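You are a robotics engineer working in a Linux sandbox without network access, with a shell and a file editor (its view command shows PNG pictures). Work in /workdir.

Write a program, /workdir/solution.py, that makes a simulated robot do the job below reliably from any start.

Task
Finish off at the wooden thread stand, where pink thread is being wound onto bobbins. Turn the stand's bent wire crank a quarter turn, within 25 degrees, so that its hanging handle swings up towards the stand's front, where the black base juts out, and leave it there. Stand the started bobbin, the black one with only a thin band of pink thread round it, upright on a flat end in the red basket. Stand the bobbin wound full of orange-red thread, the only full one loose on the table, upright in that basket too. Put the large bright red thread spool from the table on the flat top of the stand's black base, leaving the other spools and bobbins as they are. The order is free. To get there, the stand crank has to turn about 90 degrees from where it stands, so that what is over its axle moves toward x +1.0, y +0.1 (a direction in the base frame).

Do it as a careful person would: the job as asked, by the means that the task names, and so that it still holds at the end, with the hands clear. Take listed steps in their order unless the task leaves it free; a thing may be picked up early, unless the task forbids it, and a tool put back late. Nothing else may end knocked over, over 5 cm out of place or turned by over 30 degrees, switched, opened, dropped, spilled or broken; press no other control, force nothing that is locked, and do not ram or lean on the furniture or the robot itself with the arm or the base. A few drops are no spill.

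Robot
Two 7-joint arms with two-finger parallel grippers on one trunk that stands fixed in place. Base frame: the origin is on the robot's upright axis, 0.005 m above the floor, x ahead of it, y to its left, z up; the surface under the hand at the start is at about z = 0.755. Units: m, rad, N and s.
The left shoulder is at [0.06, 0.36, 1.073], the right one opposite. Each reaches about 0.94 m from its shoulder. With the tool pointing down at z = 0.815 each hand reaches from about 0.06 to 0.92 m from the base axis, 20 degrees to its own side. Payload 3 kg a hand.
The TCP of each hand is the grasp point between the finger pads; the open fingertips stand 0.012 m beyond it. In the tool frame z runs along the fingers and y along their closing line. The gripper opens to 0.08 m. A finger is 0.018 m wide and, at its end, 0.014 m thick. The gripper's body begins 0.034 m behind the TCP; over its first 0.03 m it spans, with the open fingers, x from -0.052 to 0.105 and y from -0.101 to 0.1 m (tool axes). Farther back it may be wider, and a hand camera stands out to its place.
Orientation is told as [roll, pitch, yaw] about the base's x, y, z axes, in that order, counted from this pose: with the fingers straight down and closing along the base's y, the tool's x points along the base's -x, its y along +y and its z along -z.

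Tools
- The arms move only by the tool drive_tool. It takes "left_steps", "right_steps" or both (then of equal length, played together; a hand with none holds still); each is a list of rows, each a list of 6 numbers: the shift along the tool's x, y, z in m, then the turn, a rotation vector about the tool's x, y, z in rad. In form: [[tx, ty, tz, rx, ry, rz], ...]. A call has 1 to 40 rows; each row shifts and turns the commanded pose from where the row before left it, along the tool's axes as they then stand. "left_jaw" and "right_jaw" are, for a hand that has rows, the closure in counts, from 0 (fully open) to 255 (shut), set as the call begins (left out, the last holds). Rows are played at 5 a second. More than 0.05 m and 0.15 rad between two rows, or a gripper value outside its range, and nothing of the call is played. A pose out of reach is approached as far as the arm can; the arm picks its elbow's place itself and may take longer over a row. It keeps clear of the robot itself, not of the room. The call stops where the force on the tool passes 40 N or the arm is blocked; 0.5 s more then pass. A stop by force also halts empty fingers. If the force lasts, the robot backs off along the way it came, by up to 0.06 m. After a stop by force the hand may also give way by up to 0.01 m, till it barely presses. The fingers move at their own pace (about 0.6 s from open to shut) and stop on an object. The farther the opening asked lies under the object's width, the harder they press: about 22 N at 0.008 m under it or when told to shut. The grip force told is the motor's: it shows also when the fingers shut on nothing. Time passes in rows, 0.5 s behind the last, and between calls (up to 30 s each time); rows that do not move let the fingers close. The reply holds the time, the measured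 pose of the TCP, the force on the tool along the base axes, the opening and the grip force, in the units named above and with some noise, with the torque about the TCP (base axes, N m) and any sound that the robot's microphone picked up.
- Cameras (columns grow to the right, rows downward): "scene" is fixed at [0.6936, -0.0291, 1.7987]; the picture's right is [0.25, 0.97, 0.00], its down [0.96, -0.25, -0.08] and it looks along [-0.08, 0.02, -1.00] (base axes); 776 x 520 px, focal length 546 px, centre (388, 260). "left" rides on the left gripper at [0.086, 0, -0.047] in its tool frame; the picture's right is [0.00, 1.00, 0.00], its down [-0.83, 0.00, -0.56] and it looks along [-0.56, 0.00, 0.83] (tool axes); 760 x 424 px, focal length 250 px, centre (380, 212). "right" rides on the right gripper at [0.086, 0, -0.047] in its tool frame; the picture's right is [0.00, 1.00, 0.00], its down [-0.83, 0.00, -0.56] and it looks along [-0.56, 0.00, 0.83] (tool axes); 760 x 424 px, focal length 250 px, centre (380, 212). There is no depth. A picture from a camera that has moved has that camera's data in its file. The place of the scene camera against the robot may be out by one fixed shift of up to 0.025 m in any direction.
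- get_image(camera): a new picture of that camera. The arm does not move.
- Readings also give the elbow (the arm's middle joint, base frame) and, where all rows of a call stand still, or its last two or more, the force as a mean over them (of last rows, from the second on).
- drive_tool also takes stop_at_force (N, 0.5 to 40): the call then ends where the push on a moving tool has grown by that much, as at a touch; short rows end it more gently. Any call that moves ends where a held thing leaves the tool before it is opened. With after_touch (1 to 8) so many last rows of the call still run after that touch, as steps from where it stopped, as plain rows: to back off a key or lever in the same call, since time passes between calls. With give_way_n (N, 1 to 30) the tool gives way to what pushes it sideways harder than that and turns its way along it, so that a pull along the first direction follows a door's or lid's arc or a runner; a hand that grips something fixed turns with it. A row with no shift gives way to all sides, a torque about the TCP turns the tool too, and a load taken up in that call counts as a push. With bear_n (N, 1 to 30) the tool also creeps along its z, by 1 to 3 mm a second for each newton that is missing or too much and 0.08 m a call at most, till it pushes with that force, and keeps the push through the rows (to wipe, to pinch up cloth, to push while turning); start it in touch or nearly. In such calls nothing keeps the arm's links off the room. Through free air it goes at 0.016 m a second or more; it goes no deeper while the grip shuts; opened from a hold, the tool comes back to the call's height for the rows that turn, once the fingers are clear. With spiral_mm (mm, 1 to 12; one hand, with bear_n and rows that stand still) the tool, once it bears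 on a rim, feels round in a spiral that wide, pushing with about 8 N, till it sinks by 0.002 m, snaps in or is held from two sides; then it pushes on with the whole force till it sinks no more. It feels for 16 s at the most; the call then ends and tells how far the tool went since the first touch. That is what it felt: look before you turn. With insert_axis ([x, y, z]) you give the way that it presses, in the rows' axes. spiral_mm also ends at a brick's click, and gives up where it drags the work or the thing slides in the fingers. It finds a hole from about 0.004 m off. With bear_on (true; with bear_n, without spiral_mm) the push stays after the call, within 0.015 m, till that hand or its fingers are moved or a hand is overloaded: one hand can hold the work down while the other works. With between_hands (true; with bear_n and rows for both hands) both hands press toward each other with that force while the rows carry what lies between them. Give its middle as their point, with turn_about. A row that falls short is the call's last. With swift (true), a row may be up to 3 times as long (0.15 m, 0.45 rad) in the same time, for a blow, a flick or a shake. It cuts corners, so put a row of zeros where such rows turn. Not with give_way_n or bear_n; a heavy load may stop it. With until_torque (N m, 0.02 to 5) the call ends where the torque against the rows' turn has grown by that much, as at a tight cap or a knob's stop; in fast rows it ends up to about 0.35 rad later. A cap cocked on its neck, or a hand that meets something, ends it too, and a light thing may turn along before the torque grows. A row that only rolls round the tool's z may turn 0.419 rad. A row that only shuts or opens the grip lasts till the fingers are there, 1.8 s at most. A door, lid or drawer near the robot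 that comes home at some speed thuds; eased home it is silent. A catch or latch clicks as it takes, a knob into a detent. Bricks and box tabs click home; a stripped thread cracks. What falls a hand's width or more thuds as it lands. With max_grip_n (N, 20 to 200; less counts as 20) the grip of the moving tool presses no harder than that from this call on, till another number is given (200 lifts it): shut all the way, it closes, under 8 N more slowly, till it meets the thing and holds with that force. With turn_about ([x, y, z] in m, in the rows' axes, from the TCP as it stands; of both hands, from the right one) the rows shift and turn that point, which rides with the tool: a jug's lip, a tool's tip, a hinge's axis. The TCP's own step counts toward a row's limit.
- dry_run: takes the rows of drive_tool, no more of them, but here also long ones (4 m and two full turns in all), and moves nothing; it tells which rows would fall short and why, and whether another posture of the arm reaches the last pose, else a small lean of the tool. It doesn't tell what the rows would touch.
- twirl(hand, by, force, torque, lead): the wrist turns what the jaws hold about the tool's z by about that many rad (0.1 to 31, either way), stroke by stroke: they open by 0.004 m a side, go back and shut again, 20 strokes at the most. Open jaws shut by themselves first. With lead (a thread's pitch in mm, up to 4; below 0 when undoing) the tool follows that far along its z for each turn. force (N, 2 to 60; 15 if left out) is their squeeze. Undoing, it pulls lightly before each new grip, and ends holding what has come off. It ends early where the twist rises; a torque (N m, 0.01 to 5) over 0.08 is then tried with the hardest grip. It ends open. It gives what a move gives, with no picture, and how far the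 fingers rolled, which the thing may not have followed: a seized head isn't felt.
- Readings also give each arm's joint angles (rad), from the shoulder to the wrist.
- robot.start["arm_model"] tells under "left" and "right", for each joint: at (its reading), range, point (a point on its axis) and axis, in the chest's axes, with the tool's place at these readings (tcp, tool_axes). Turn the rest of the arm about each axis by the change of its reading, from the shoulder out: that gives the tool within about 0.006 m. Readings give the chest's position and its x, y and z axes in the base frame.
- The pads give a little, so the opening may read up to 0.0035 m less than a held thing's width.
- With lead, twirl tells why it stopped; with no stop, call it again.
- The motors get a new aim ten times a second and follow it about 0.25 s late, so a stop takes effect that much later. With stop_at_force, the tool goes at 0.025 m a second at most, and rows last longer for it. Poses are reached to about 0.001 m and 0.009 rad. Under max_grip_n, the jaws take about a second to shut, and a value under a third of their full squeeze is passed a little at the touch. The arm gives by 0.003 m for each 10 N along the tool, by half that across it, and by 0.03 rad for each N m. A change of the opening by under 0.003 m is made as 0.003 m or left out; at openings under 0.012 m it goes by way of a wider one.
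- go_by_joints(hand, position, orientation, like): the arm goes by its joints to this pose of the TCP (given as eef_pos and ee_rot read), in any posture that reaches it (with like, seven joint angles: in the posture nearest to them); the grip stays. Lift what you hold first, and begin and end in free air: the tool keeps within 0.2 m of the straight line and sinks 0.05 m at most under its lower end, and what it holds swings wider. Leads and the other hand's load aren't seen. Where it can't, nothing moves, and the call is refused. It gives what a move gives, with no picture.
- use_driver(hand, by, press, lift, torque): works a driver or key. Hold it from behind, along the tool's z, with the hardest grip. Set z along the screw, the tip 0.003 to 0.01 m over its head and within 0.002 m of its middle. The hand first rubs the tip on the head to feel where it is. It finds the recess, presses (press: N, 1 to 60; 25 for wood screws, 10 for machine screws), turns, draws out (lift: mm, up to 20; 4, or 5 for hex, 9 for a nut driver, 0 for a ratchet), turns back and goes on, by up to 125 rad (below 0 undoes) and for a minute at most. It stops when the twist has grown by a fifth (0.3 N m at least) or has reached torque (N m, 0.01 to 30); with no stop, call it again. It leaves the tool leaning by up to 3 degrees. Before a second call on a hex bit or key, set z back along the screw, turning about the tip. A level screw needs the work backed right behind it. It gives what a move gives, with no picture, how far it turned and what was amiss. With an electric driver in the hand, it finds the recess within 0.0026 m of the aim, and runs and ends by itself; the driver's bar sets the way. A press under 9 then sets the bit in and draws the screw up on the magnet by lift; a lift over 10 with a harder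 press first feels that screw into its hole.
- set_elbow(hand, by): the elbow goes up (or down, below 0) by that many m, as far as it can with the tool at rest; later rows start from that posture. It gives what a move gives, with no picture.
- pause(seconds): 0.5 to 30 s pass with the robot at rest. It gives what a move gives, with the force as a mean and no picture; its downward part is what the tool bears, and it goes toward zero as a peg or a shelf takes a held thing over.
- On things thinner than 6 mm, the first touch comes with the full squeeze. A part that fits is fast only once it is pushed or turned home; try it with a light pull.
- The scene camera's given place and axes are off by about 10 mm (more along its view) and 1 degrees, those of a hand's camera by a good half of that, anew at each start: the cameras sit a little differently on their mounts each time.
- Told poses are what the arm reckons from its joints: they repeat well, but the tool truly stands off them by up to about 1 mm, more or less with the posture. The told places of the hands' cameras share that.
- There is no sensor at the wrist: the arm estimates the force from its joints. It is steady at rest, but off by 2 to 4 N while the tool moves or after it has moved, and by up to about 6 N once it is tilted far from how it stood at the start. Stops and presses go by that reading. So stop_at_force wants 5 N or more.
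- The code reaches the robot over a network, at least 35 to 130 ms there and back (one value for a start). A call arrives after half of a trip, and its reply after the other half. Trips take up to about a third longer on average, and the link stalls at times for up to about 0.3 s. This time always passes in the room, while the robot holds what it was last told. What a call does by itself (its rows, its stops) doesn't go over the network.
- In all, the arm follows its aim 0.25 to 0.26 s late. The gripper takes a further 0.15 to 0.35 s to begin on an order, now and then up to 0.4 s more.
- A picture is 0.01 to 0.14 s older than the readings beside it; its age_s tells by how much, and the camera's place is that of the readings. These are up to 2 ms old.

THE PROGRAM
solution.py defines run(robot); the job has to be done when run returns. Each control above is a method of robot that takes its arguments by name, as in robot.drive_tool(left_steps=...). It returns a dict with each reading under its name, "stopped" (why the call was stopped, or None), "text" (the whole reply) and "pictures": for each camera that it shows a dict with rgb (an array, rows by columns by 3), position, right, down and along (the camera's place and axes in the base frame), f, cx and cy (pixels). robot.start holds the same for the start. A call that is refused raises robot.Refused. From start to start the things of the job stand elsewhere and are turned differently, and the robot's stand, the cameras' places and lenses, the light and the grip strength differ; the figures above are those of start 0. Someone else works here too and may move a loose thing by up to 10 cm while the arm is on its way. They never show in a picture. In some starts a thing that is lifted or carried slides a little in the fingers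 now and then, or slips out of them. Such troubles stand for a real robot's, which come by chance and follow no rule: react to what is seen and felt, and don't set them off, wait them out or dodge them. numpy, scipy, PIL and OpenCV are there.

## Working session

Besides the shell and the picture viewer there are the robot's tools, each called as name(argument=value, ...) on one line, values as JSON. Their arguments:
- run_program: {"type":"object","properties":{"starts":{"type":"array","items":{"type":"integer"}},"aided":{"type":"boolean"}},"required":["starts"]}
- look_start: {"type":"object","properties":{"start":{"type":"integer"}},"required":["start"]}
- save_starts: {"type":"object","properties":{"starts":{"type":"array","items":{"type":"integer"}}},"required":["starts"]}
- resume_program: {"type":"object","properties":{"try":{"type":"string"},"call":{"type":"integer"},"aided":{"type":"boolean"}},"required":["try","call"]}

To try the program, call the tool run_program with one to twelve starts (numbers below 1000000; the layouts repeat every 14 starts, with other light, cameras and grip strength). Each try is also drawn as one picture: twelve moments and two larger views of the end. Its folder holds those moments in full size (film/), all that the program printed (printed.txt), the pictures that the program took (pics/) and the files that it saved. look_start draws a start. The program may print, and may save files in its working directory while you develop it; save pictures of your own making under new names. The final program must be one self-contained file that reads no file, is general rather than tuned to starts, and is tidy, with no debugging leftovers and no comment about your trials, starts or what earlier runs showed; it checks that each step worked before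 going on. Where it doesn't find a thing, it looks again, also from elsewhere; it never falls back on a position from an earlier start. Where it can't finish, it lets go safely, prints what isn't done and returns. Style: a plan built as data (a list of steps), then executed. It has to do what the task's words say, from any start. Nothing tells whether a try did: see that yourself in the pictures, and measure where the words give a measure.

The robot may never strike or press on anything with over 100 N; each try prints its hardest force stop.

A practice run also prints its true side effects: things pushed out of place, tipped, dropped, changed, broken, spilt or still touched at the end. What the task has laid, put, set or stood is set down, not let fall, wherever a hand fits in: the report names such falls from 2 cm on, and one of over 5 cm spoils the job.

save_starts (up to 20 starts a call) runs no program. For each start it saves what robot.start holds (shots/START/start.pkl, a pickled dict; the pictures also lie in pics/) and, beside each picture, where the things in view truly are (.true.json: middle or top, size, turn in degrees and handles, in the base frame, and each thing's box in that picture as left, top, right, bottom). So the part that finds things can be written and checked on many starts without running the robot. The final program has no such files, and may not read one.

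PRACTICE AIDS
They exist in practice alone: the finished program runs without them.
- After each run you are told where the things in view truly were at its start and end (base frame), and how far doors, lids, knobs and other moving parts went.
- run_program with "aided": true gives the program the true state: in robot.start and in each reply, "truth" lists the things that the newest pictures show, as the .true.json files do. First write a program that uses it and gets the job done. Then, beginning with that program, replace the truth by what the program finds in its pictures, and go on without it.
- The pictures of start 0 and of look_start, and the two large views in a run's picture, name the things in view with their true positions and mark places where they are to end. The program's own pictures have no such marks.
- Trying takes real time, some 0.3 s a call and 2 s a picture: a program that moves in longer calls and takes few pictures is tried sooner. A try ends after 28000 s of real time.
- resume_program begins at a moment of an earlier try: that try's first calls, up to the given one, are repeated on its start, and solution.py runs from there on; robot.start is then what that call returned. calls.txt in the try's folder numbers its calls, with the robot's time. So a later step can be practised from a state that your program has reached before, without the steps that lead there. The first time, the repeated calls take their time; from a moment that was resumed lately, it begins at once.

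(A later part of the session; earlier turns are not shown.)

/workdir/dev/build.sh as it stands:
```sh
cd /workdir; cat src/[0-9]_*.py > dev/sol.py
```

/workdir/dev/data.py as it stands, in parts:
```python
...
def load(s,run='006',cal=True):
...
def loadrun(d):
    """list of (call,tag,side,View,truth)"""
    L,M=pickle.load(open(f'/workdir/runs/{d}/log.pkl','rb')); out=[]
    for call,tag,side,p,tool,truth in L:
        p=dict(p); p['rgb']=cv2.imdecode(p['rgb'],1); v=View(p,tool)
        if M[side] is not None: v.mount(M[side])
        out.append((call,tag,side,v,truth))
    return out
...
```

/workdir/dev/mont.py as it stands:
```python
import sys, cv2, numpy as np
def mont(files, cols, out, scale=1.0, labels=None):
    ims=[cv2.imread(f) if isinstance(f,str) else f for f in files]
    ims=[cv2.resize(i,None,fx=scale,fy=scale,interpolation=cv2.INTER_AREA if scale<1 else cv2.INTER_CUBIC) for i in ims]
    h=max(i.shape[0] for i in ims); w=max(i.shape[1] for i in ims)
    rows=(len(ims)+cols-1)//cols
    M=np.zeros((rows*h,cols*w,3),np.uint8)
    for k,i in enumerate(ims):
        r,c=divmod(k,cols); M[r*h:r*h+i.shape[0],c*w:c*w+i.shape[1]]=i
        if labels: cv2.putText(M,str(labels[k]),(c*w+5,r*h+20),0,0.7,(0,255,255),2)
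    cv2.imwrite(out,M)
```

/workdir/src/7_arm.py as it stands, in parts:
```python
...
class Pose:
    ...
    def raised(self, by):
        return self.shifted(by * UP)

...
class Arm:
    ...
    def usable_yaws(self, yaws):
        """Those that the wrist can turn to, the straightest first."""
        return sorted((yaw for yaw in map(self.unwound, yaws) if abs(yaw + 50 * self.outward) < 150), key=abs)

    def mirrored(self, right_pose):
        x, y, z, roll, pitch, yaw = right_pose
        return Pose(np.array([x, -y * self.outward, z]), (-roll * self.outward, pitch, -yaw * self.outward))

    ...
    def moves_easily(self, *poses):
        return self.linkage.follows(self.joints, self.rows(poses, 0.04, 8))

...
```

```bash
cd /workdir && grep -v -E "   name|sight|find_basket|feel|  fit" runs/015_start2/trace.txt | cut -c1-230 | head -70; ls -la runs/*/log.pkl
```

```text
#17 t21 calibrate [8] -> [ 0.0111 -0.0039  0.0016  0.0072 -0.0003 -0.0074] 
#35 t45 calibrate [8] -> [-0.0055 -0.0013 -0.0065 -0.0024  0.0028 -0.0028] 
#35 t45 find_stand [8] Basket([ 0.7161 -0.1825  0.7652],-4.2,0.960) -> Stand([0.8551 0.06   0.9795],0.9,sw13.6) 
#45 t65 locate wound bobbin right -> (T(B,[ 0.444  -0.0313  0.7787],None,s0.952,sup1.00),.) 
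#46 t65 best_grasp right T(B,[ 0.444  -0.0313  0.7787],None,s0.952,sup1.00) (FOR_BASKET) -> (FOR_BASKET,P([ 0.444  -0.0313  0.7878],[  0.  14. -30.])) 
#51 t73 close_on right 0.0307 0.0060 -> None 0.0322
#52 t74 pick right wound bobbin T(B,[ 0.444  -0.0313  0.7787],None,s0.952,sup1.00) FOR_BASKET P([ 0.444  -0.0313  0.7878],[  0.  14. -30.]) -> None 
#53 t74 best_place right a(1722, 3) [13] a(1722, 13) a(1722, 13) -> P([ 0.6555 -0.184   0.7919],[ 0.  14.  23.9]) room 0.0123 merit 0.0092
#56 t82 INJECT wound bobbin basket [ 0.6299 -0.1609  0.9102] (13.086351181232704, 58.68870127491556, np.float64(3.7642233484848298))
#57 t84 SOUND ['heard: thud']
While trying to stand the wound bobbin in the basket: injected.
#68 t96 added_bobbins [3] Basket([ 0.7155 -0.1822  0.7648],-4.2,0.958) a(2, 200, 200) -> (T(B,[ 0.6523 -0.1358  0.7847],-5,s0.957,sup1.00)) 
#68 t96 seek_at_goal wound bobbin right -> (T(B,[ 0.6523 -0.1358  0.7847],-5,s0.957,sup1.00),.) 
#68 t96 locate wound bobbin right -> (T(B,[ 0.6523 -0.1358  0.7847],-5,s0.957,sup1.00),.) 
#76 t111 best_grasp right T(B,[ 0.6523 -0.1358  0.7847],-5,s0.957,sup1.00) (UPRIGHTING) -> None 
#76 t111 best_grasp left T(B,[ 0.6523 -0.1358  0.7847],-5,s0.957,sup1.00) (UPRIGHTING) -> None 
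#77 t111 best_grasp right T(B,[ 0.6523 -0.1358  0.7847],-5,s0.957,sup1.00) (TILTED,BY_FINGERTIPS,BY_THE_ENDS) -> (BY_FINGERTIPS,P([ 0.6523 -0.1358  0.7927],[-16.    0.  174.7])) 
#81 t124 close_on right 0.0306 0.0060 -> None 0.0314
#82 t125 pick right wound bobbin T(B,[ 0.6523 -0.1358  0.7847],-5,s0.957,sup1.00) BY_FINGERTIPS P([ 0.6523 -0.1358  0.7927],[-16.    0.  174.7]) -> None 
#83 t125 best_place right a(396, 3) ((-16,0.0000,40.6013)) a(396, 1) a(396, 1) -> P([ 0.44  -0.16   0.789],[-16.    0.   40.6]) room 0.0068 merit 0.0170
#88 t139 set_down right P([ 0.44  -0.16   0.789],[-16.    0.   40.6]) -> [ 0.4399 -0.1589  0.7799] 
#88 t139 rearrange wound bobbin T(B,[ 0.6523 -0.1358  0.7847],-5,s0.957,sup1.00) -> None 
#101 t153 locate wound bobbin right -> (T(B,[ 0.4295 -0.1444  0.7812],221,s0.951,sup1.00),.) 
#109 t170 best_grasp right T(B,[ 0.4295 -0.1444  0.7812],221,s0.951,sup1.00) (UPRIGHTING) -> None 
#111 t172 best_grasp left T(B,[ 0.4295 -0.1444  0.7812],221,s0.951,sup1.00) (UPRIGHTING) -> (UPRIGHTING,P([ 0.4295 -0.1444  0.7832],[   0.   50. -139.])) 
#116 t185 close_on left 0.0309 0.0060 -> None 0.0319
#117 t186 pick left wound bobbin T(B,[ 0.4295 -0.1444  0.7812],221,s0.951,sup1.00) UPRIGHTING P([ 0.4295 -0.1444  0.7832],[   0.   50. -139.]) -> None 
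#118 t186 best_place left a(396, 3) ((0,-27,-40.6013)) a(396, 1) a(396, 1) -> P([ 0.4387 -0.1589  0.7832],[  0.  -27.  -40.6]) room 0.0072 merit 0.0170
#123 t201 set_down left P([ 0.4387 -0.1589  0.7832],[  0.  -27.  -40.6]) -> [ 0.4405 -0.1609  0.7815] 
#123 t201 rearrange wound bobbin T(B,[ 0.4295 -0.1444  0.7812],221,s0.951,sup1.00) -> None 
#136 t219 locate wound bobbin right -> (T(B,[ 0.4401 -0.159   0.7791],None,s0.951,sup1.00),.) 
#137 t219 best_grasp right T(B,[ 0.4401 -0.159   0.7791],None,s0.951,sup1.00) (FOR_BASKET) -> (FOR_BASKET,P([ 0.4401 -0.159   0.7881],[ 0. 14. 45.])) 
#142 t228 close_on right 0.0305 0.0060 -> None 0.032
#143 t229 pick right wound bobbin T(B,[ 0.4401 -0.159   0.7791],None,s0.951,sup1.00) FOR_BASKET P([ 0.4401 -0.159   0.7881],[ 0. 14. 45.]) -> None 
#144 t229 best_place right a(1722, 3) [13] a(1722, 13) a(1722, 13) -> P([ 0.6578 -0.1725  0.7921],[  0.   14.  -32.2]) room 0.0122 merit 0.0093
#151 t244 set_down right P([ 0.6578 -0.1725  0.7921],[  0.   14.  -32.2]) -> [ 0.6583 -0.173   0.7832] 
#162 t257 locate started bobbin right -> (T(B,[0.4588 0.0577 0.7785],None,s0.947,sup1.00),.) 
#163 t257 best_grasp right T(B,[0.4588 0.0577 0.7785],None,s0.947,sup1.00) (FOR_BASKET) -> (FOR_BASKET,P([0.4588 0.0577 0.7876],[  0.  14. -30.])) 
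#168 t266 close_on right 0.0308 0.0060 -> None 0.032
#169 t267 pick right started bobbin T(B,[0.4588 0.0577 0.7785],None,s0.947,sup1.00) FOR_BASKET P([0.4588 0.0577 0.7876],[  0.  14. -30.]) -> None 
#170 t267 best_place right a(1722, 3) [13] a(1722, 13) a(1722, 13) -> P([ 0.6156 -0.1753  0.7918],[ 0.  14.  -4.2]) room 0.0080 merit 0.0080
#174 t275 INJECT started bobbin basket [ 0.6601 -0.1432  0.9102] (-8.572137523537107, 45.12627928384883, np.float64(-25.120985040896485))
#175 t276 SOUND ['heard: thud']
While trying to stand the started bobbin in the basket: injected.
#186 t289 added_bobbins [3] Basket([ 0.7153 -0.1824  0.7649],-4.1,0.957) a(2, 200, 200) -> (T(B,[ 0.6096 -0.0926  0.7845],82,s0.953,sup1.00),T(B,[ 0.6586 -0.1798  0.7826],None,s0.964,sup0.95)) 
#186 t289 seek_at_goal started bobbin right -> (T(B,[ 0.6096 -0.0926  0.7845],82,s0.953,sup1.00),.) 
#186 t289 locate started bobbin right -> (T(B,[ 0.6096 -0.0926  0.7845],82,s0.953,sup1.00),.) 
#195 t308 best_grasp right T(B,[ 0.6096 -0.0926  0.7845],82,s0.953,sup1.00) (UPRIGHTING) -> None 
#195 t308 best_grasp left T(B,[ 0.6096 -0.0926  0.7845],82,s0.953,sup1.00) (UPRIGHTING) -> None 
#195 t308 best_grasp right T(B,[ 0.6096 -0.0926  0.7845],82,s0.953,sup1.00) (TILTED,BY_FINGERTIPS,BY_THE_ENDS) -> None 
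#195 t308 best_grasp left T(B,[ 0.6096 -0.0926  0.7845],82,s0.953,sup1.00) (TILTED,BY_FINGERTIPS,BY_THE_ENDS) -> None 
While trying to stand the started bobbin in the basket: the hands can't get at the started bobbin.
#195 t308 added_bobbins [3] Basket([ 0.7153 -0.1824  0.7649],-4.1,0.957) a(2, 200, 200) -> (T(B,[ 0.6096 -0.0926  0.7845],82,s0.953,sup1.00),T(B,[ 0.6586 -0.1798  0.7826],None,s0.964,sup0.95)) 
#195 t308 seek_at_goal started bobbin right -> (T(B,[ 0.6096 -0.0926  0.7845],82,s0.953,sup1.00),.) 
#195 t308 locate started bobbin right -> (T(B,[ 0.6096 -0.0926  0.7845],82,s0.953,sup1.00),.) 
#202 t322 best_grasp right T(B,[ 0.6096 -0.0926  0.7845],82,s0.953,sup1.00) (UPRIGHTING) -> None 
#202 t322 best_grasp left T(B,[ 0.6096 -0.0926  0.7845],82,s0.953,sup1.00) (UPRIGHTING) -> None 
#202 t322 best_grasp right T(B,[ 0.6096 -0.0926  0.7845],82,s0.953,sup1.00) (TILTED,BY_FINGERTIPS,BY_THE_ENDS) -> None 
#202 t322 best_grasp left T(B,[ 0.6096 -0.0926  0.7845],82,s0.953,sup1.00) (TILTED,BY_FINGERTIPS,BY_THE_ENDS) -> None 
While trying to stand the started bobbin in the basket: the hands can't get at the started bobbin.
#202 t322 added_bobbins [3] Basket([ 0.7153 -0.1824  0.7649],-4.1,0.957) a(2, 200, 200) -> (T(B,[ 0.6096 -0.0926  0.7845],82,s0.953,sup1.00),T(B,[ 0.6586 -0.1798  0.7826],None,s0.964,sup0.95)) 
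#202 t322 seek_at_goal started bobbin right -> (T(B,[ 0.6096 -0.0926  0.7845],82,s0.953,sup1.00),.) 
#202 t322 locate started bobbin right -> (T(B,[ 0.6096 -0.0926  0.7845],82,s0.953,sup1.00),.) 
#209 t338 best_grasp right T(B,[ 0.6096 -0.0926  0.7845],82,s0.953,sup1.00) (UPRIGHTING) -> None 
#209 t338 best_grasp left T(B,[ 0.6096 -0.0926  0.7845],82,s0.953,sup1.00) (UPRIGHTING) -> None 
#209 t338 best_grasp right T(B,[ 0.6096 -0.0926  0.7845],82,s0.953,sup1.00) (TILTED,BY_FINGERTIPS,BY_THE_ENDS) -> None 
#209 t338 best_grasp left T(B,[ 0.6096 -0.0926  0.7845],82,s0.953,sup1.00) (TILTED,BY_FINGERTIPS,BY_THE_ENDS) -> None 
While trying to stand the started bobbin in the basket: the hands can't get at the started bobbin.
#209 t338 added_bobbins [3] Basket([ 0.7153 -0.1824  0.7649],-4.1,0.957) a(2, 200, 200) -> (T(B,[ 0.6096 -0.0926  0.7845],82,s0.953,sup1.00),T(B,[ 0.6586 -0.1798  0.7826],None,s0.964,sup0.95)) 
#209 t338 seek_at_goal started bobbin right -> (T(B,[ 0.6096 -0.0926  0.7845],82,s0.953,sup1.00),.) 
-rw-r--r-- 1 agent agent 17939400 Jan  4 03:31 runs/003_start0/log.pkl
-rw-r--r-- 1 agent agent 33209427 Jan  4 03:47 runs/004_start0/log.pkl
-rw-r--r-- 1 agent agent 34422953 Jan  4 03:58 runs/006_start0/log.pkl
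-rw-r--r-- 1 agent agent 34423138 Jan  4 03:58 runs/006_start1/log.pkl
-rw-r--r-- 1 agent agent 34423405 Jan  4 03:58 runs/006_start2/log.pkl
-rw-r--r-- 1 agent agent 34422471 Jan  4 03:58 runs/006_start7/log.pkl
-rw-r--r-- 1 agent agent 34421876 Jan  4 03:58 runs/006_start8/log.pkl
-rw-r--r-- 1 agent agent 34422879 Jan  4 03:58 runs/006_start9/log.pkl
-rw-r--r-- 1 agent agent 11767801 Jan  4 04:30 runs/007_start0/log.pkl
-rw-r--r-- 1 agent agent  9821564 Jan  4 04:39 runs/008_start1/log.pkl
-rw-r--r-- 1 agent agent  9090081 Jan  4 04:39 runs/008_start2/log.pkl
-rw-r--r-- 1 agent agent  9019304 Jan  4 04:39 runs/008_start3/log.pkl
-rw-r--r-- 1 agent agent  8162407 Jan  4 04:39 runs/008_start4/log.pkl
-rw-r--r-- 1 agent agent 11119976 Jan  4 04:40 runs/008_start5/log.pkl
-rw-r--r-- 1 agent agent 10734864 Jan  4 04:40 runs/008_start6/log.pkl
-rw-r--r-- 1 agent agent 13242013 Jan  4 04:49 runs/009_start1/log.pkl
-rw-r--r-- 1 agent agent  9103806 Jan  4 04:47 runs/009_start2/log.pkl
-rw-r--r-- 1 agent agent  3094773 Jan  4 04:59 runs/011_start2/log.pkl
-rw-r--r-- 1 agent agent  9547152 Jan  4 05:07 runs/012_start2/log.pkl
-rw-r--r-- 1 agent agent  4133199 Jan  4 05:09 runs/013_start2/log.pkl
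-rw-r--r-- 1 agent agent 11474528 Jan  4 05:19 runs/014_start2/log.pkl
-rw-r--r-- 1 agent agent 18821924 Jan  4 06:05 runs/015_start2/log.pkl
```

```bash
cd /workdir && grep -v -E "   name|sight|find_basket|feel|  fit|close_on|added_bobb|seek_at|pick |rearrange" runs/015_start3/trace.txt | cut -c1-200 | head -75 | tail -68;  grep -v -E "   name|sight|find_basket|close_on|added_bobb|seek_at|rearrange" runs/015_start2/trace.txt | grep -A22 "INJECT large" | cut -c1-200
```

```text
#58 t89 SOUND ['heard: thud']
While trying to stand the wound bobbin in the basket: injected.
#69 t101 locate wound bobbin right -> (T(B,[ 0.7376 -0.237   0.7717],269,s0.941,sup0.87),.) 
#77 t120 best_grasp right T(B,[ 0.7376 -0.237   0.7717],269,s0.941,sup0.87) (UPRIGHTING) -> None 
#77 t120 best_grasp left T(B,[ 0.7376 -0.237   0.7717],269,s0.941,sup0.87) (UPRIGHTING) -> None 
#78 t120 best_grasp right T(B,[ 0.7376 -0.237   0.7717],269,s0.941,sup0.87) (TILTED,BY_FINGERTIPS,BY_THE_ENDS) -> (BY_THE_ENDS,P([ 0.7376 -0.237   0.7887],[ 0.  14.  -0.9])) 
#84 t130 best_place right a(396, 3) ((0,14.0000,40.6013)) a(396, 1) a(396, 1) -> P([ 0.44   -0.16    0.7854],[ 0.  14.  40.6]) room 0.0227 merit 0.0170
#89 t142 set_down right P([ 0.44   -0.16    0.7854],[ 0.  14.  40.6]) -> [ 0.4398 -0.1608  0.7677] 
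#100 t156 locate wound bobbin right -> (T(B,[ 0.4432 -0.1588  0.7682],312,s0.927,sup1.00),.) 
#108 t170 best_grasp right T(B,[ 0.4432 -0.1588  0.7682],312,s0.927,sup1.00) (UPRIGHTING) -> None 
#108 t170 best_grasp left T(B,[ 0.4432 -0.1588  0.7682],312,s0.927,sup1.00) (UPRIGHTING) -> None 
#109 t170 best_grasp right T(B,[ 0.4432 -0.1588  0.7682],312,s0.927,sup1.00) (TILTED,BY_FINGERTIPS,BY_THE_ENDS) -> (BY_FINGERTIPS,P([ 0.4432 -0.1588  0.7762],[  0.   14.  -48.4])) 
#116 t180 best_place right a(396, 3) ((0,14.0000,40.6013)) a(396, 1) a(396, 1) -> P([ 0.44   -0.16    0.7762],[ 0.  14.  40.6]) room 0.0135 merit 0.0170
#121 t192 set_down right P([ 0.44   -0.16    0.7762],[ 0.  14.  40.6]) -> [ 0.4403 -0.159   0.7687] 
#132 t205 locate wound bobbin right -> (T(B,[ 0.4366 -0.1581  0.7678],41,s0.925,sup1.00),.) 
#141 t220 best_grasp right T(B,[ 0.4366 -0.1581  0.7678],41,s0.925,sup1.00) (UPRIGHTING) -> (UPRIGHTING,P([ 0.4366 -0.1581  0.7698],[ 0. 50. 41.])) 
#148 t230 best_place right a(396, 3) ((0,-27,40.6013)) a(396, 1) a(396, 1) -> P([ 0.4387 -0.1611  0.7703],[  0.  -27.   40.6]) room 0.0066 merit 0.0170
#153 t242 set_down right P([ 0.4387 -0.1611  0.7703],[  0.  -27.   40.6]) -> [ 0.4394 -0.1592  0.77  ] 
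#164 t257 locate wound bobbin right -> (T(B,[ 0.4396 -0.1581  0.7662],None,s0.928,sup1.00),.) 
#165 t257 best_grasp right T(B,[ 0.4396 -0.1581  0.7662],None,s0.928,sup1.00) (FOR_BASKET) -> (FOR_BASKET,P([ 0.4396 -0.1581  0.775 ],[ 0. 14.  0.])) 
#172 t266 best_place right a(1722, 3) [13] a(1722, 13) a(1722, 13) -> P([ 0.7212 -0.249   0.7786],[ 0.  14.  31.8]) room 0.0072 merit 0.0079
#179 t281 set_down right P([ 0.7212 -0.249   0.7786],[ 0.  14.  31.8]) -> [ 0.7226 -0.2494  0.77  ] 
#190 t294 locate started bobbin right -> (T(B,[ 0.5304 -0.014   0.7662],None,s0.925,sup1.00),.) 
#191 t294 best_grasp right T(B,[ 0.5304 -0.014   0.7662],None,s0.925,sup1.00) (FOR_BASKET) -> (FOR_BASKET,P([ 0.5304 -0.014   0.7749],[ 0. 14.  0.])) 
#198 t303 best_place right a(1722, 3) [13] a(1722, 13) a(1722, 13) -> P([ 0.7004 -0.2178  0.7789],[  0.   14.  -38.1]) room 0.0096 merit 0.0096
#202 t311 INJECT started bobbin basket [ 0.6893 -0.2016  0.8979] (11.897096326314802, 44.69246190903833, np.float64(-9.317733801228478))
#203 t312 SOUND ['heard: thud']
While trying to stand the started bobbin in the basket: injected.
#214 t324 locate started bobbin right -> (T(B,[ 0.691  -0.195   0.7699],None,s0.922,sup1.00),.) 
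#214 t324 best_grasp right T(B,[ 0.691  -0.195   0.7699],None,s0.922,sup1.00) (FOR_BASKET) -> None 
#223 t340 best_grasp right T(B,[ 0.691  -0.195   0.7699],None,s0.922,sup1.00) (TILTED,BY_FINGERTIPS) -> (BY_FINGERTIPS,P([ 0.691  -0.195   0.7845],[ 16.  14. -15.])) 
#229 t350 best_place right a(396, 3) ((16,14.0000,40.6013)) a(396, 1) a(396, 1) -> P([ 0.44   -0.16    0.7812],[16.  14.  40.6]) room 0.0099 merit 0.0170
#234 t361 set_down right P([ 0.44   -0.16    0.7812],[16.  14.  40.6]) -> [ 0.4408 -0.1596  0.7663] 
#245 t375 locate started bobbin right -> (T(B,[ 0.4411 -0.1588  0.7659],None,s0.928,sup1.00),.) 
#246 t375 best_grasp right T(B,[ 0.4411 -0.1588  0.7659],None,s0.928,sup1.00) (FOR_BASKET) -> (FOR_BASKET,P([ 0.4411 -0.1588  0.7746],[ 0. 14.  0.])) 
#253 t384 best_place right a(1722, 3) [13] a(1722, 13) a(1722, 13) -> P([ 0.7004 -0.2178  0.7789],[  0.   14.  -38.1]) room 0.0096 merit 0.0096
#261 t399 set_down right P([ 0.7004 -0.2178  0.7789],[  0.   14.  -38.1]) -> [ 0.6996 -0.2175  0.77  ] 
#278 t422 locate large spool right -> (T(S,[0.5327 0.13   0.7721],-6,s0.963,sup1.00),.) 
#279 t422 best_grasp right T(S,[0.5327 0.13   0.7721],-6,s0.963,sup1.00) (FOR_BASE) -> (FOR_BASE,P([0.5327 0.13   0.7741],[  0. -20.  -6.])) 
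#286 t432 best_place right a(1224, 3) [7] a(1224, 7) a(1224, 7) -> P([ 0.8327 -0.0211  0.8528],[  0.  -20.   10.2]) room 0.0057 merit -0.0041
#287 t435 INJECT large spool base [ 0.8351 -0.0444  0.8979] (0, -20, np.float64(10.196319860526868))
While trying to put the large spool on the stand's base: injected.
#303 t456 spool_on_base [2] Stand([ 0.9321 -0.0094  0.9679],-4.8,sw13.5) -> T(S,[ 0.838  -0.0447  0.851 ],8,s0.990,sup1.00) 
#303 t456 locate large spool right -> (T(S,[ 0.838  -0.0447  0.851 ],8,s0.990,sup1.00),.) 
#303 t456 best_grasp right T(S,[ 0.838  -0.0447  0.851 ],8,s0.990,sup1.00) (FOR_BASE) -> None 
#312 t474 best_grasp right T(S,[ 0.838  -0.0447  0.851 ],8,s0.990,sup1.00) (TILTED,BY_FINGERTIPS) -> (BY_FINGERTIPS,P([ 0.838  -0.0447  0.859 ],[-16.  -20.    7.8])) 
#319 t485 best_place right a(396, 3) ((-16,-20.0000,0)) a(396, 1) a(396, 1) -> P([ 0.44   -0.16    0.7803],[-16. -20.   0.]) room 0.0077 merit 0.0170
#324 t497 set_down right P([ 0.44   -0.16    0.7803],[-16. -20.   0.]) -> [ 0.4402 -0.1596  0.7729] 
#335 t511 locate large spool right -> (T(S,[ 0.4398 -0.1625  0.7711],-3,s0.971,sup1.00),.) 
#336 t513 best_grasp right T(S,[ 0.4398 -0.1625  0.7711],-3,s0.971,sup1.00) (FOR_BASE) -> None 
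#345 t529 best_grasp right T(S,[ 0.4398 -0.1625  0.7711],-3,s0.971,sup1.00) (TILTED,BY_FINGERTIPS) -> (TILTED,P([ 0.4398 -0.1625  0.7731],[ 0.   0.  -3.2])) 
#352 t539 best_place right a(396, 3) ((0,0.0000,0)) a(396, 1) a(396, 1) -> P([ 0.44   -0.16    0.7739],[0. 0. 0.]) room 0.0130 merit 0.0170
#357 t549 set_down right P([ 0.44   -0.16    0.7739],[0. 0. 0.]) -> [ 0.4396 -0.1603  0.7711] 
#366 t561 locate large spool right -> (T(S,[ 0.4391 -0.1608  0.771 ],0,s0.970,sup1.00),.) 
#367 t563 best_grasp right T(S,[ 0.4391 -0.1608  0.771 ],0,s0.970,sup1.00) (FOR_BASE) -> None 
#376 t580 best_grasp right T(S,[ 0.4391 -0.1608  0.771 ],0,s0.970,sup1.00) (TILTED,BY_FINGERTIPS) -> (TILTED,P([ 0.4391 -0.1608  0.773 ],[ 0.   0.  -0.3])) 
#383 t590 best_place right a(396, 3) ((0,0.0000,0)) a(396, 1) a(396, 1) -> P([ 0.44   -0.16    0.7739],[0. 0. 0.]) room 0.0130 merit 0.0170
#388 t600 set_down right P([ 0.44   -0.16    0.7739],[0. 0. 0.]) -> [ 0.4403 -0.1601  0.7713] 
#397 t611 locate large spool right -> (T(S,[ 0.4399 -0.1609  0.7712],0,s0.971,sup1.00),.) 
#398 t614 best_grasp right T(S,[ 0.4399 -0.1609  0.7712],0,s0.971,sup1.00) (FOR_BASE) -> None 
#407 t628 best_grasp right T(S,[ 0.4399 -0.1609  0.7712],0,s0.971,sup1.00) (TILTED,BY_FINGERTIPS) -> (TILTED,P([ 0.4399 -0.1609  0.7732],[ 0.   0.  -0.1])) 
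#414 t638 best_place right a(396, 3) ((0,0.0000,0)) a(396, 1) a(396, 1) -> P([ 0.44   -0.16    0.7739],[0. 0. 0.]) room 0.0130 merit 0.0170
#419 t648 set_down right P([ 0.44   -0.16    0.7739],[0. 0. 0.]) -> [ 0.4397 -0.1599  0.7713] 
While trying to put the large spool on the stand's base: the large spool won't come to stand handily.
#430 t662 locate large spool right -> (T(S,[ 0.4392 -0.1609  0.7713],0,s0.970,sup1.00),.) 
#431 t665 best_grasp right T(S,[ 0.4392 -0.1609  0.7713],0,s0.970,sup1.00) (FOR_BASE) -> None 
#440 t681 best_grasp right T(S,[ 0.4392 -0.1609  0.7713],0,s0.970,sup1.00) (TILTED,BY_FINGERTIPS) -> (TILTED,P([ 0.4392 -0.1609  0.7733],[0.  0.  0.1])) 
#447 t691 best_place right a(396, 3) ((0,0.0000,0)) a(396, 1) a(396, 1) -> P([ 0.44   -0.16    0.7739],[0. 0. 0.]) room 0.0130 merit 0.0170
#278 t457 INJECT large spool base [0.7633 0.0184 0.9102] (0, -20, np.float64(15.820162732410687))
While trying to put the large spool on the stand's base: injected.
#294 t478 spool_on_base [2] Stand([0.856  0.0601 0.9793],0.8,sw13.5) -> T(S,[0.7642 0.0204 0.8628],15,s0.992,sup1.00) 
#294 t478 locate large spool left -> (T(S,[0.7642 0.0204 0.8628],15,s0.992,sup1.00),.) 
#294 t478 best_grasp left T(S,[0.7642 0.0204 0.8628],15,s0.992,sup1.00) (FOR_BASE) -> None 
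#299 t484 best_grasp left T(S,[0.7642 0.0204 0.8628],15,s0.992,sup1.00) (TILTED,BY_FINGERTIPS) -> (BY_FINGERTIPS,P([0.7642 0.0204 0.8708],[-16.   14.   15.4])) 
#303 t492 feel left P([0.7637 0.0204 0.8708],[-16.   14.   15.4]) 0.0050 8 -> None [ 0.4541 -0.8514  0.8134]
#305 t495 pick left large spool T(S,[0.7642 0.0204 0.8628],15,s0.992,sup1.00) BY_FINGERTIPS P([0.7642 0.0204 0.8708],[-16.   14.   15.4]) -> None 
#306 t495 best_place left a(396, 3) ((-16,14.0000,0)) a(396, 1) a(396, 1) -> P([ 0.44   -0.16    0.7927],[-16.  14.   0.]) room 0.0080 merit 0.0170
#308 t501 feel left P([ 0.44   -0.16    0.8107],[-16.  14.   0.]) 0.0050 8 -> None [-1.3     0.3    -0.2707]
#309 t504 feel left P([ 0.44   -0.16    0.7877],[-16.  14.   0.]) 0.0015 6 -> None [0.6    1.     5.6293]
#311 t507 set_down left P([ 0.44   -0.16    0.7927],[-16.  14.   0.]) -> [ 0.4406 -0.159   0.7853] 
#323 t523 locate large spool left -> (T(S,[ 0.4415 -0.1605  0.7833],3,s0.976,sup1.00),.) 
#325 t527 best_grasp left T(S,[ 0.4415 -0.1605  0.7833],3,s0.976,sup1.00) (FOR_BASE) -> (FOR_BASE,P([ 0.4415 -0.1605  0.7853],[  0.  -20.    3.4])) 
#328 t532   fit /pick T(S,[ 0.4416 -0.1604  0.7835],3,s0.985,sup0.96)
#329 t535 feel left P([ 0.4416 -0.1604  0.7853],[  0.  -20.    3.4]) 0.0050 8 -> None [-0.7328  0.3026 -0.1053]
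#331 t538 pick left large spool T(S,[ 0.4415 -0.1605  0.7833],3,s0.976,sup1.00) FOR_BASE P([ 0.4415 -0.1605  0.7853],[  0.  -20.    3.4]) -> None 
#332 t538 best_place left a(1224, 3) [7] a(1224, 7) a(1224, 7) -> P([0.7584 0.0307 0.8644],[  0.  -20.   15.8]) room 0.0068 merit -0.0030
#334 t544 feel left P([0.7584 0.0307 0.8824],[  0.  -20.   15.8]) 0.0050 8 -> None [-0.2914 -0.7087  0.7163]
#335 t548 feel left P([0.7584 0.0307 0.8594],[  0.  -20.   15.8]) 0.0015 6 -> None [-0.2914 -1.1087  4.1163]
#337 t551 set_down left P([0.7584 0.0307 0.8644],[  0.  -20.   15.8]) -> [0.7581 0.0296 0.8617] 
#342 t556 spool_on_base [2] Stand([0.856  0.0601 0.9793],0.8,sw13.5) -> T(S,[0.758  0.0305 0.863 ],15,s0.988,sup1.00) 
#350 t568   fit /inspect_crank (Stand([0.8565 0.0599 0.9795],0.7,sw14.7),0.9778)
```

View /workdir/runs/015_start2/film.png

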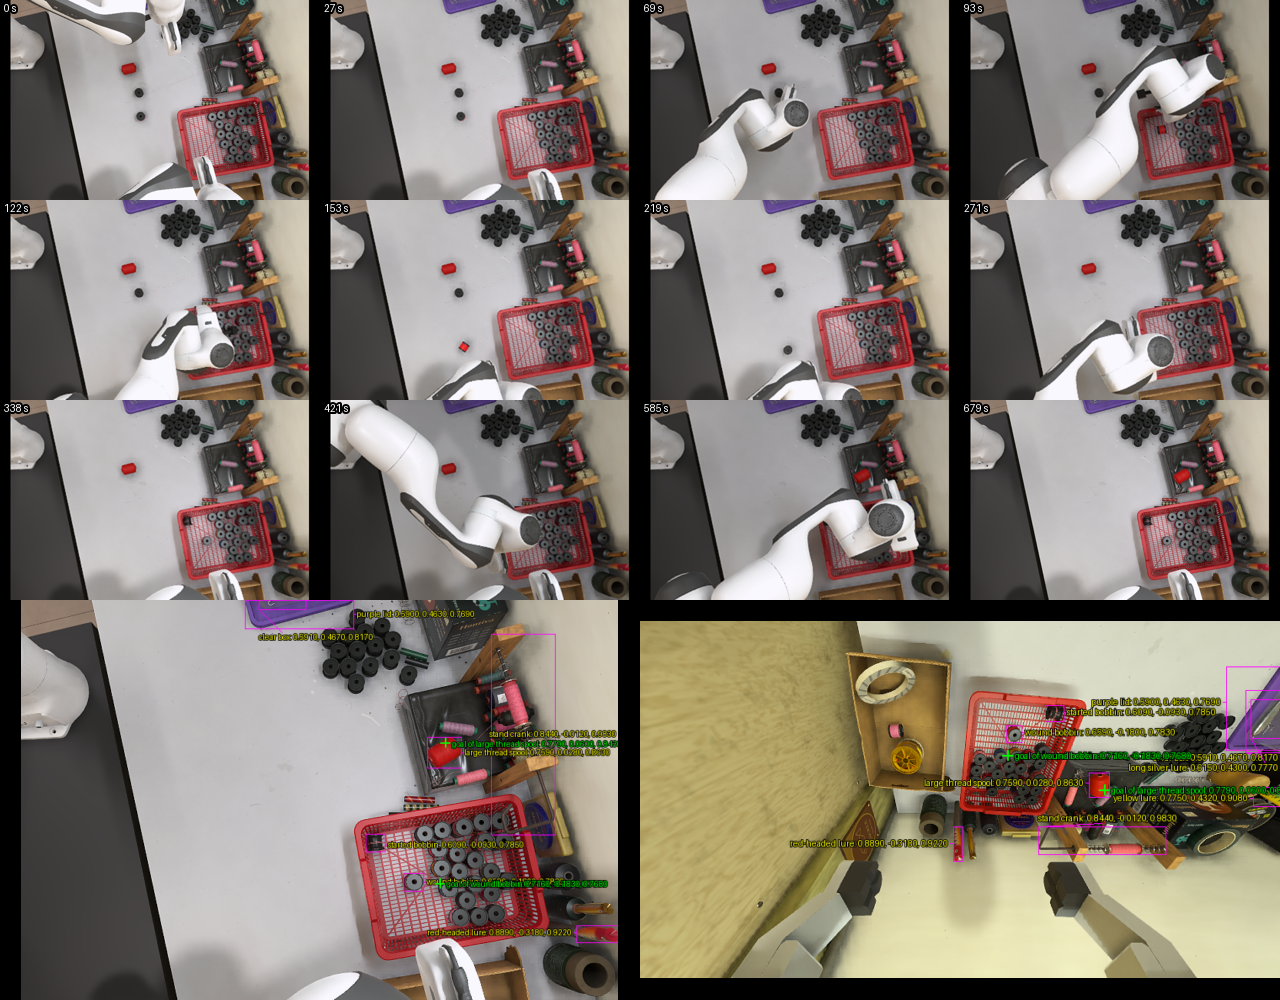

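```bash
cd /workdir/dev && cat > t19.py <<'E'
from data import *
class Rb: pass
rb=Rb(); rb.start=pickle.load(open(sorted(glob.glob('/workdir/shots/*/start.pkl'))[0],'rb'))
table=0.76
def neutral(side):
    a=Arm(rb,side); a.pose=a.mirrored(Arm.NEUTRAL_POSE); a.joints=np.array(Arm.NEUTRAL_JOINTS); return a
L,Rr=neutral('left'),neutral('right')
def ok(a,x,y,att):
    ys=a.usable_yaws([att[2]])
    if not ys: return False
    p=Pose(np.array([x,y,table+0.018]),(*att[:2],ys[0])); return a.moves_easily(p.raised(0.13),p)
ys=np.arange(0.2,-0.21,-0.04); print('     ',ys)
for x in np.arange(0.58,0.39,-0.03):
    print(f'{x:.2f}',' '.join(('L' if ok(L,x,y,(0,-20,0)) else '-')+('R' if ok(Rr,x,y,(0,-20,0)) else '-')+f'{sum(ok(L,x,y,(0,50,h)) or ok(Rr,x,y,(0,50,h)) for h in range(0,360,30)):2d}' for y in ys))
R=loadrun('015_start2'); print([e[4] for e in R if e[4]][20][:3])
E
python t19.py
```

```text
      [ 0.2   0.16  0.12  0.08  0.04 -0.   -0.04 -0.08 -0.12 -0.16 -0.2 ]
0.58 LR11 LR12 LR12 LR12 LR12 LR12 LR12 LR12 LR12 LR12 LR11
0.55 LR12 LR12 LR12 LR12 LR12 LR12 LR12 LR12 LR12 LR12 LR12
0.52 LR12 LR12 LR12 LR12 LR12 LR12 LR12 LR12 LR12 LR12 LR12
0.49 -R12 LR12 LR12 LR12 LR12 LR12 LR12 LR12 LR12 LR12 L-12
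0.46 -R12 -R12 LR12 LR12 LR12 LR12 LR12 LR12 LR12 L-12 L-12
0.43 -R12 -R12 -R12 -R12 LR12 LR12 LR12 L-12 L-12 L-12 L-12
0.40 -R12 -R12 -R12 -R12 -R12 LR12 L-12 L-12 L-12 L-12 L-12
[{'name': 'stand crank', 'centre': [0.854, -0.011, 0.965], 'handles': [[0.839, -0.118, 0.898]], 'moves': 'turns', 'axis': [0.01, -1.0, 0.0], 'pivot': [0.857, 0.06, 0.979], 'now': 0.0, 'shut_open': [0.0, 360.0]}, {'name': 'started bobbin', 'centre': [0.458, 0.058, 0.779], 'size': [0.032, 0.032, 0.029], 'yaw': -36.0, 'tilt': 0, 'foot_top_z': [0.765, 0.794]}, {'name': 'red basket', 'top': [0.716, -0.183, 0.768], 'size': [0.193, 0.251], 'yaw': -94.0}]
```

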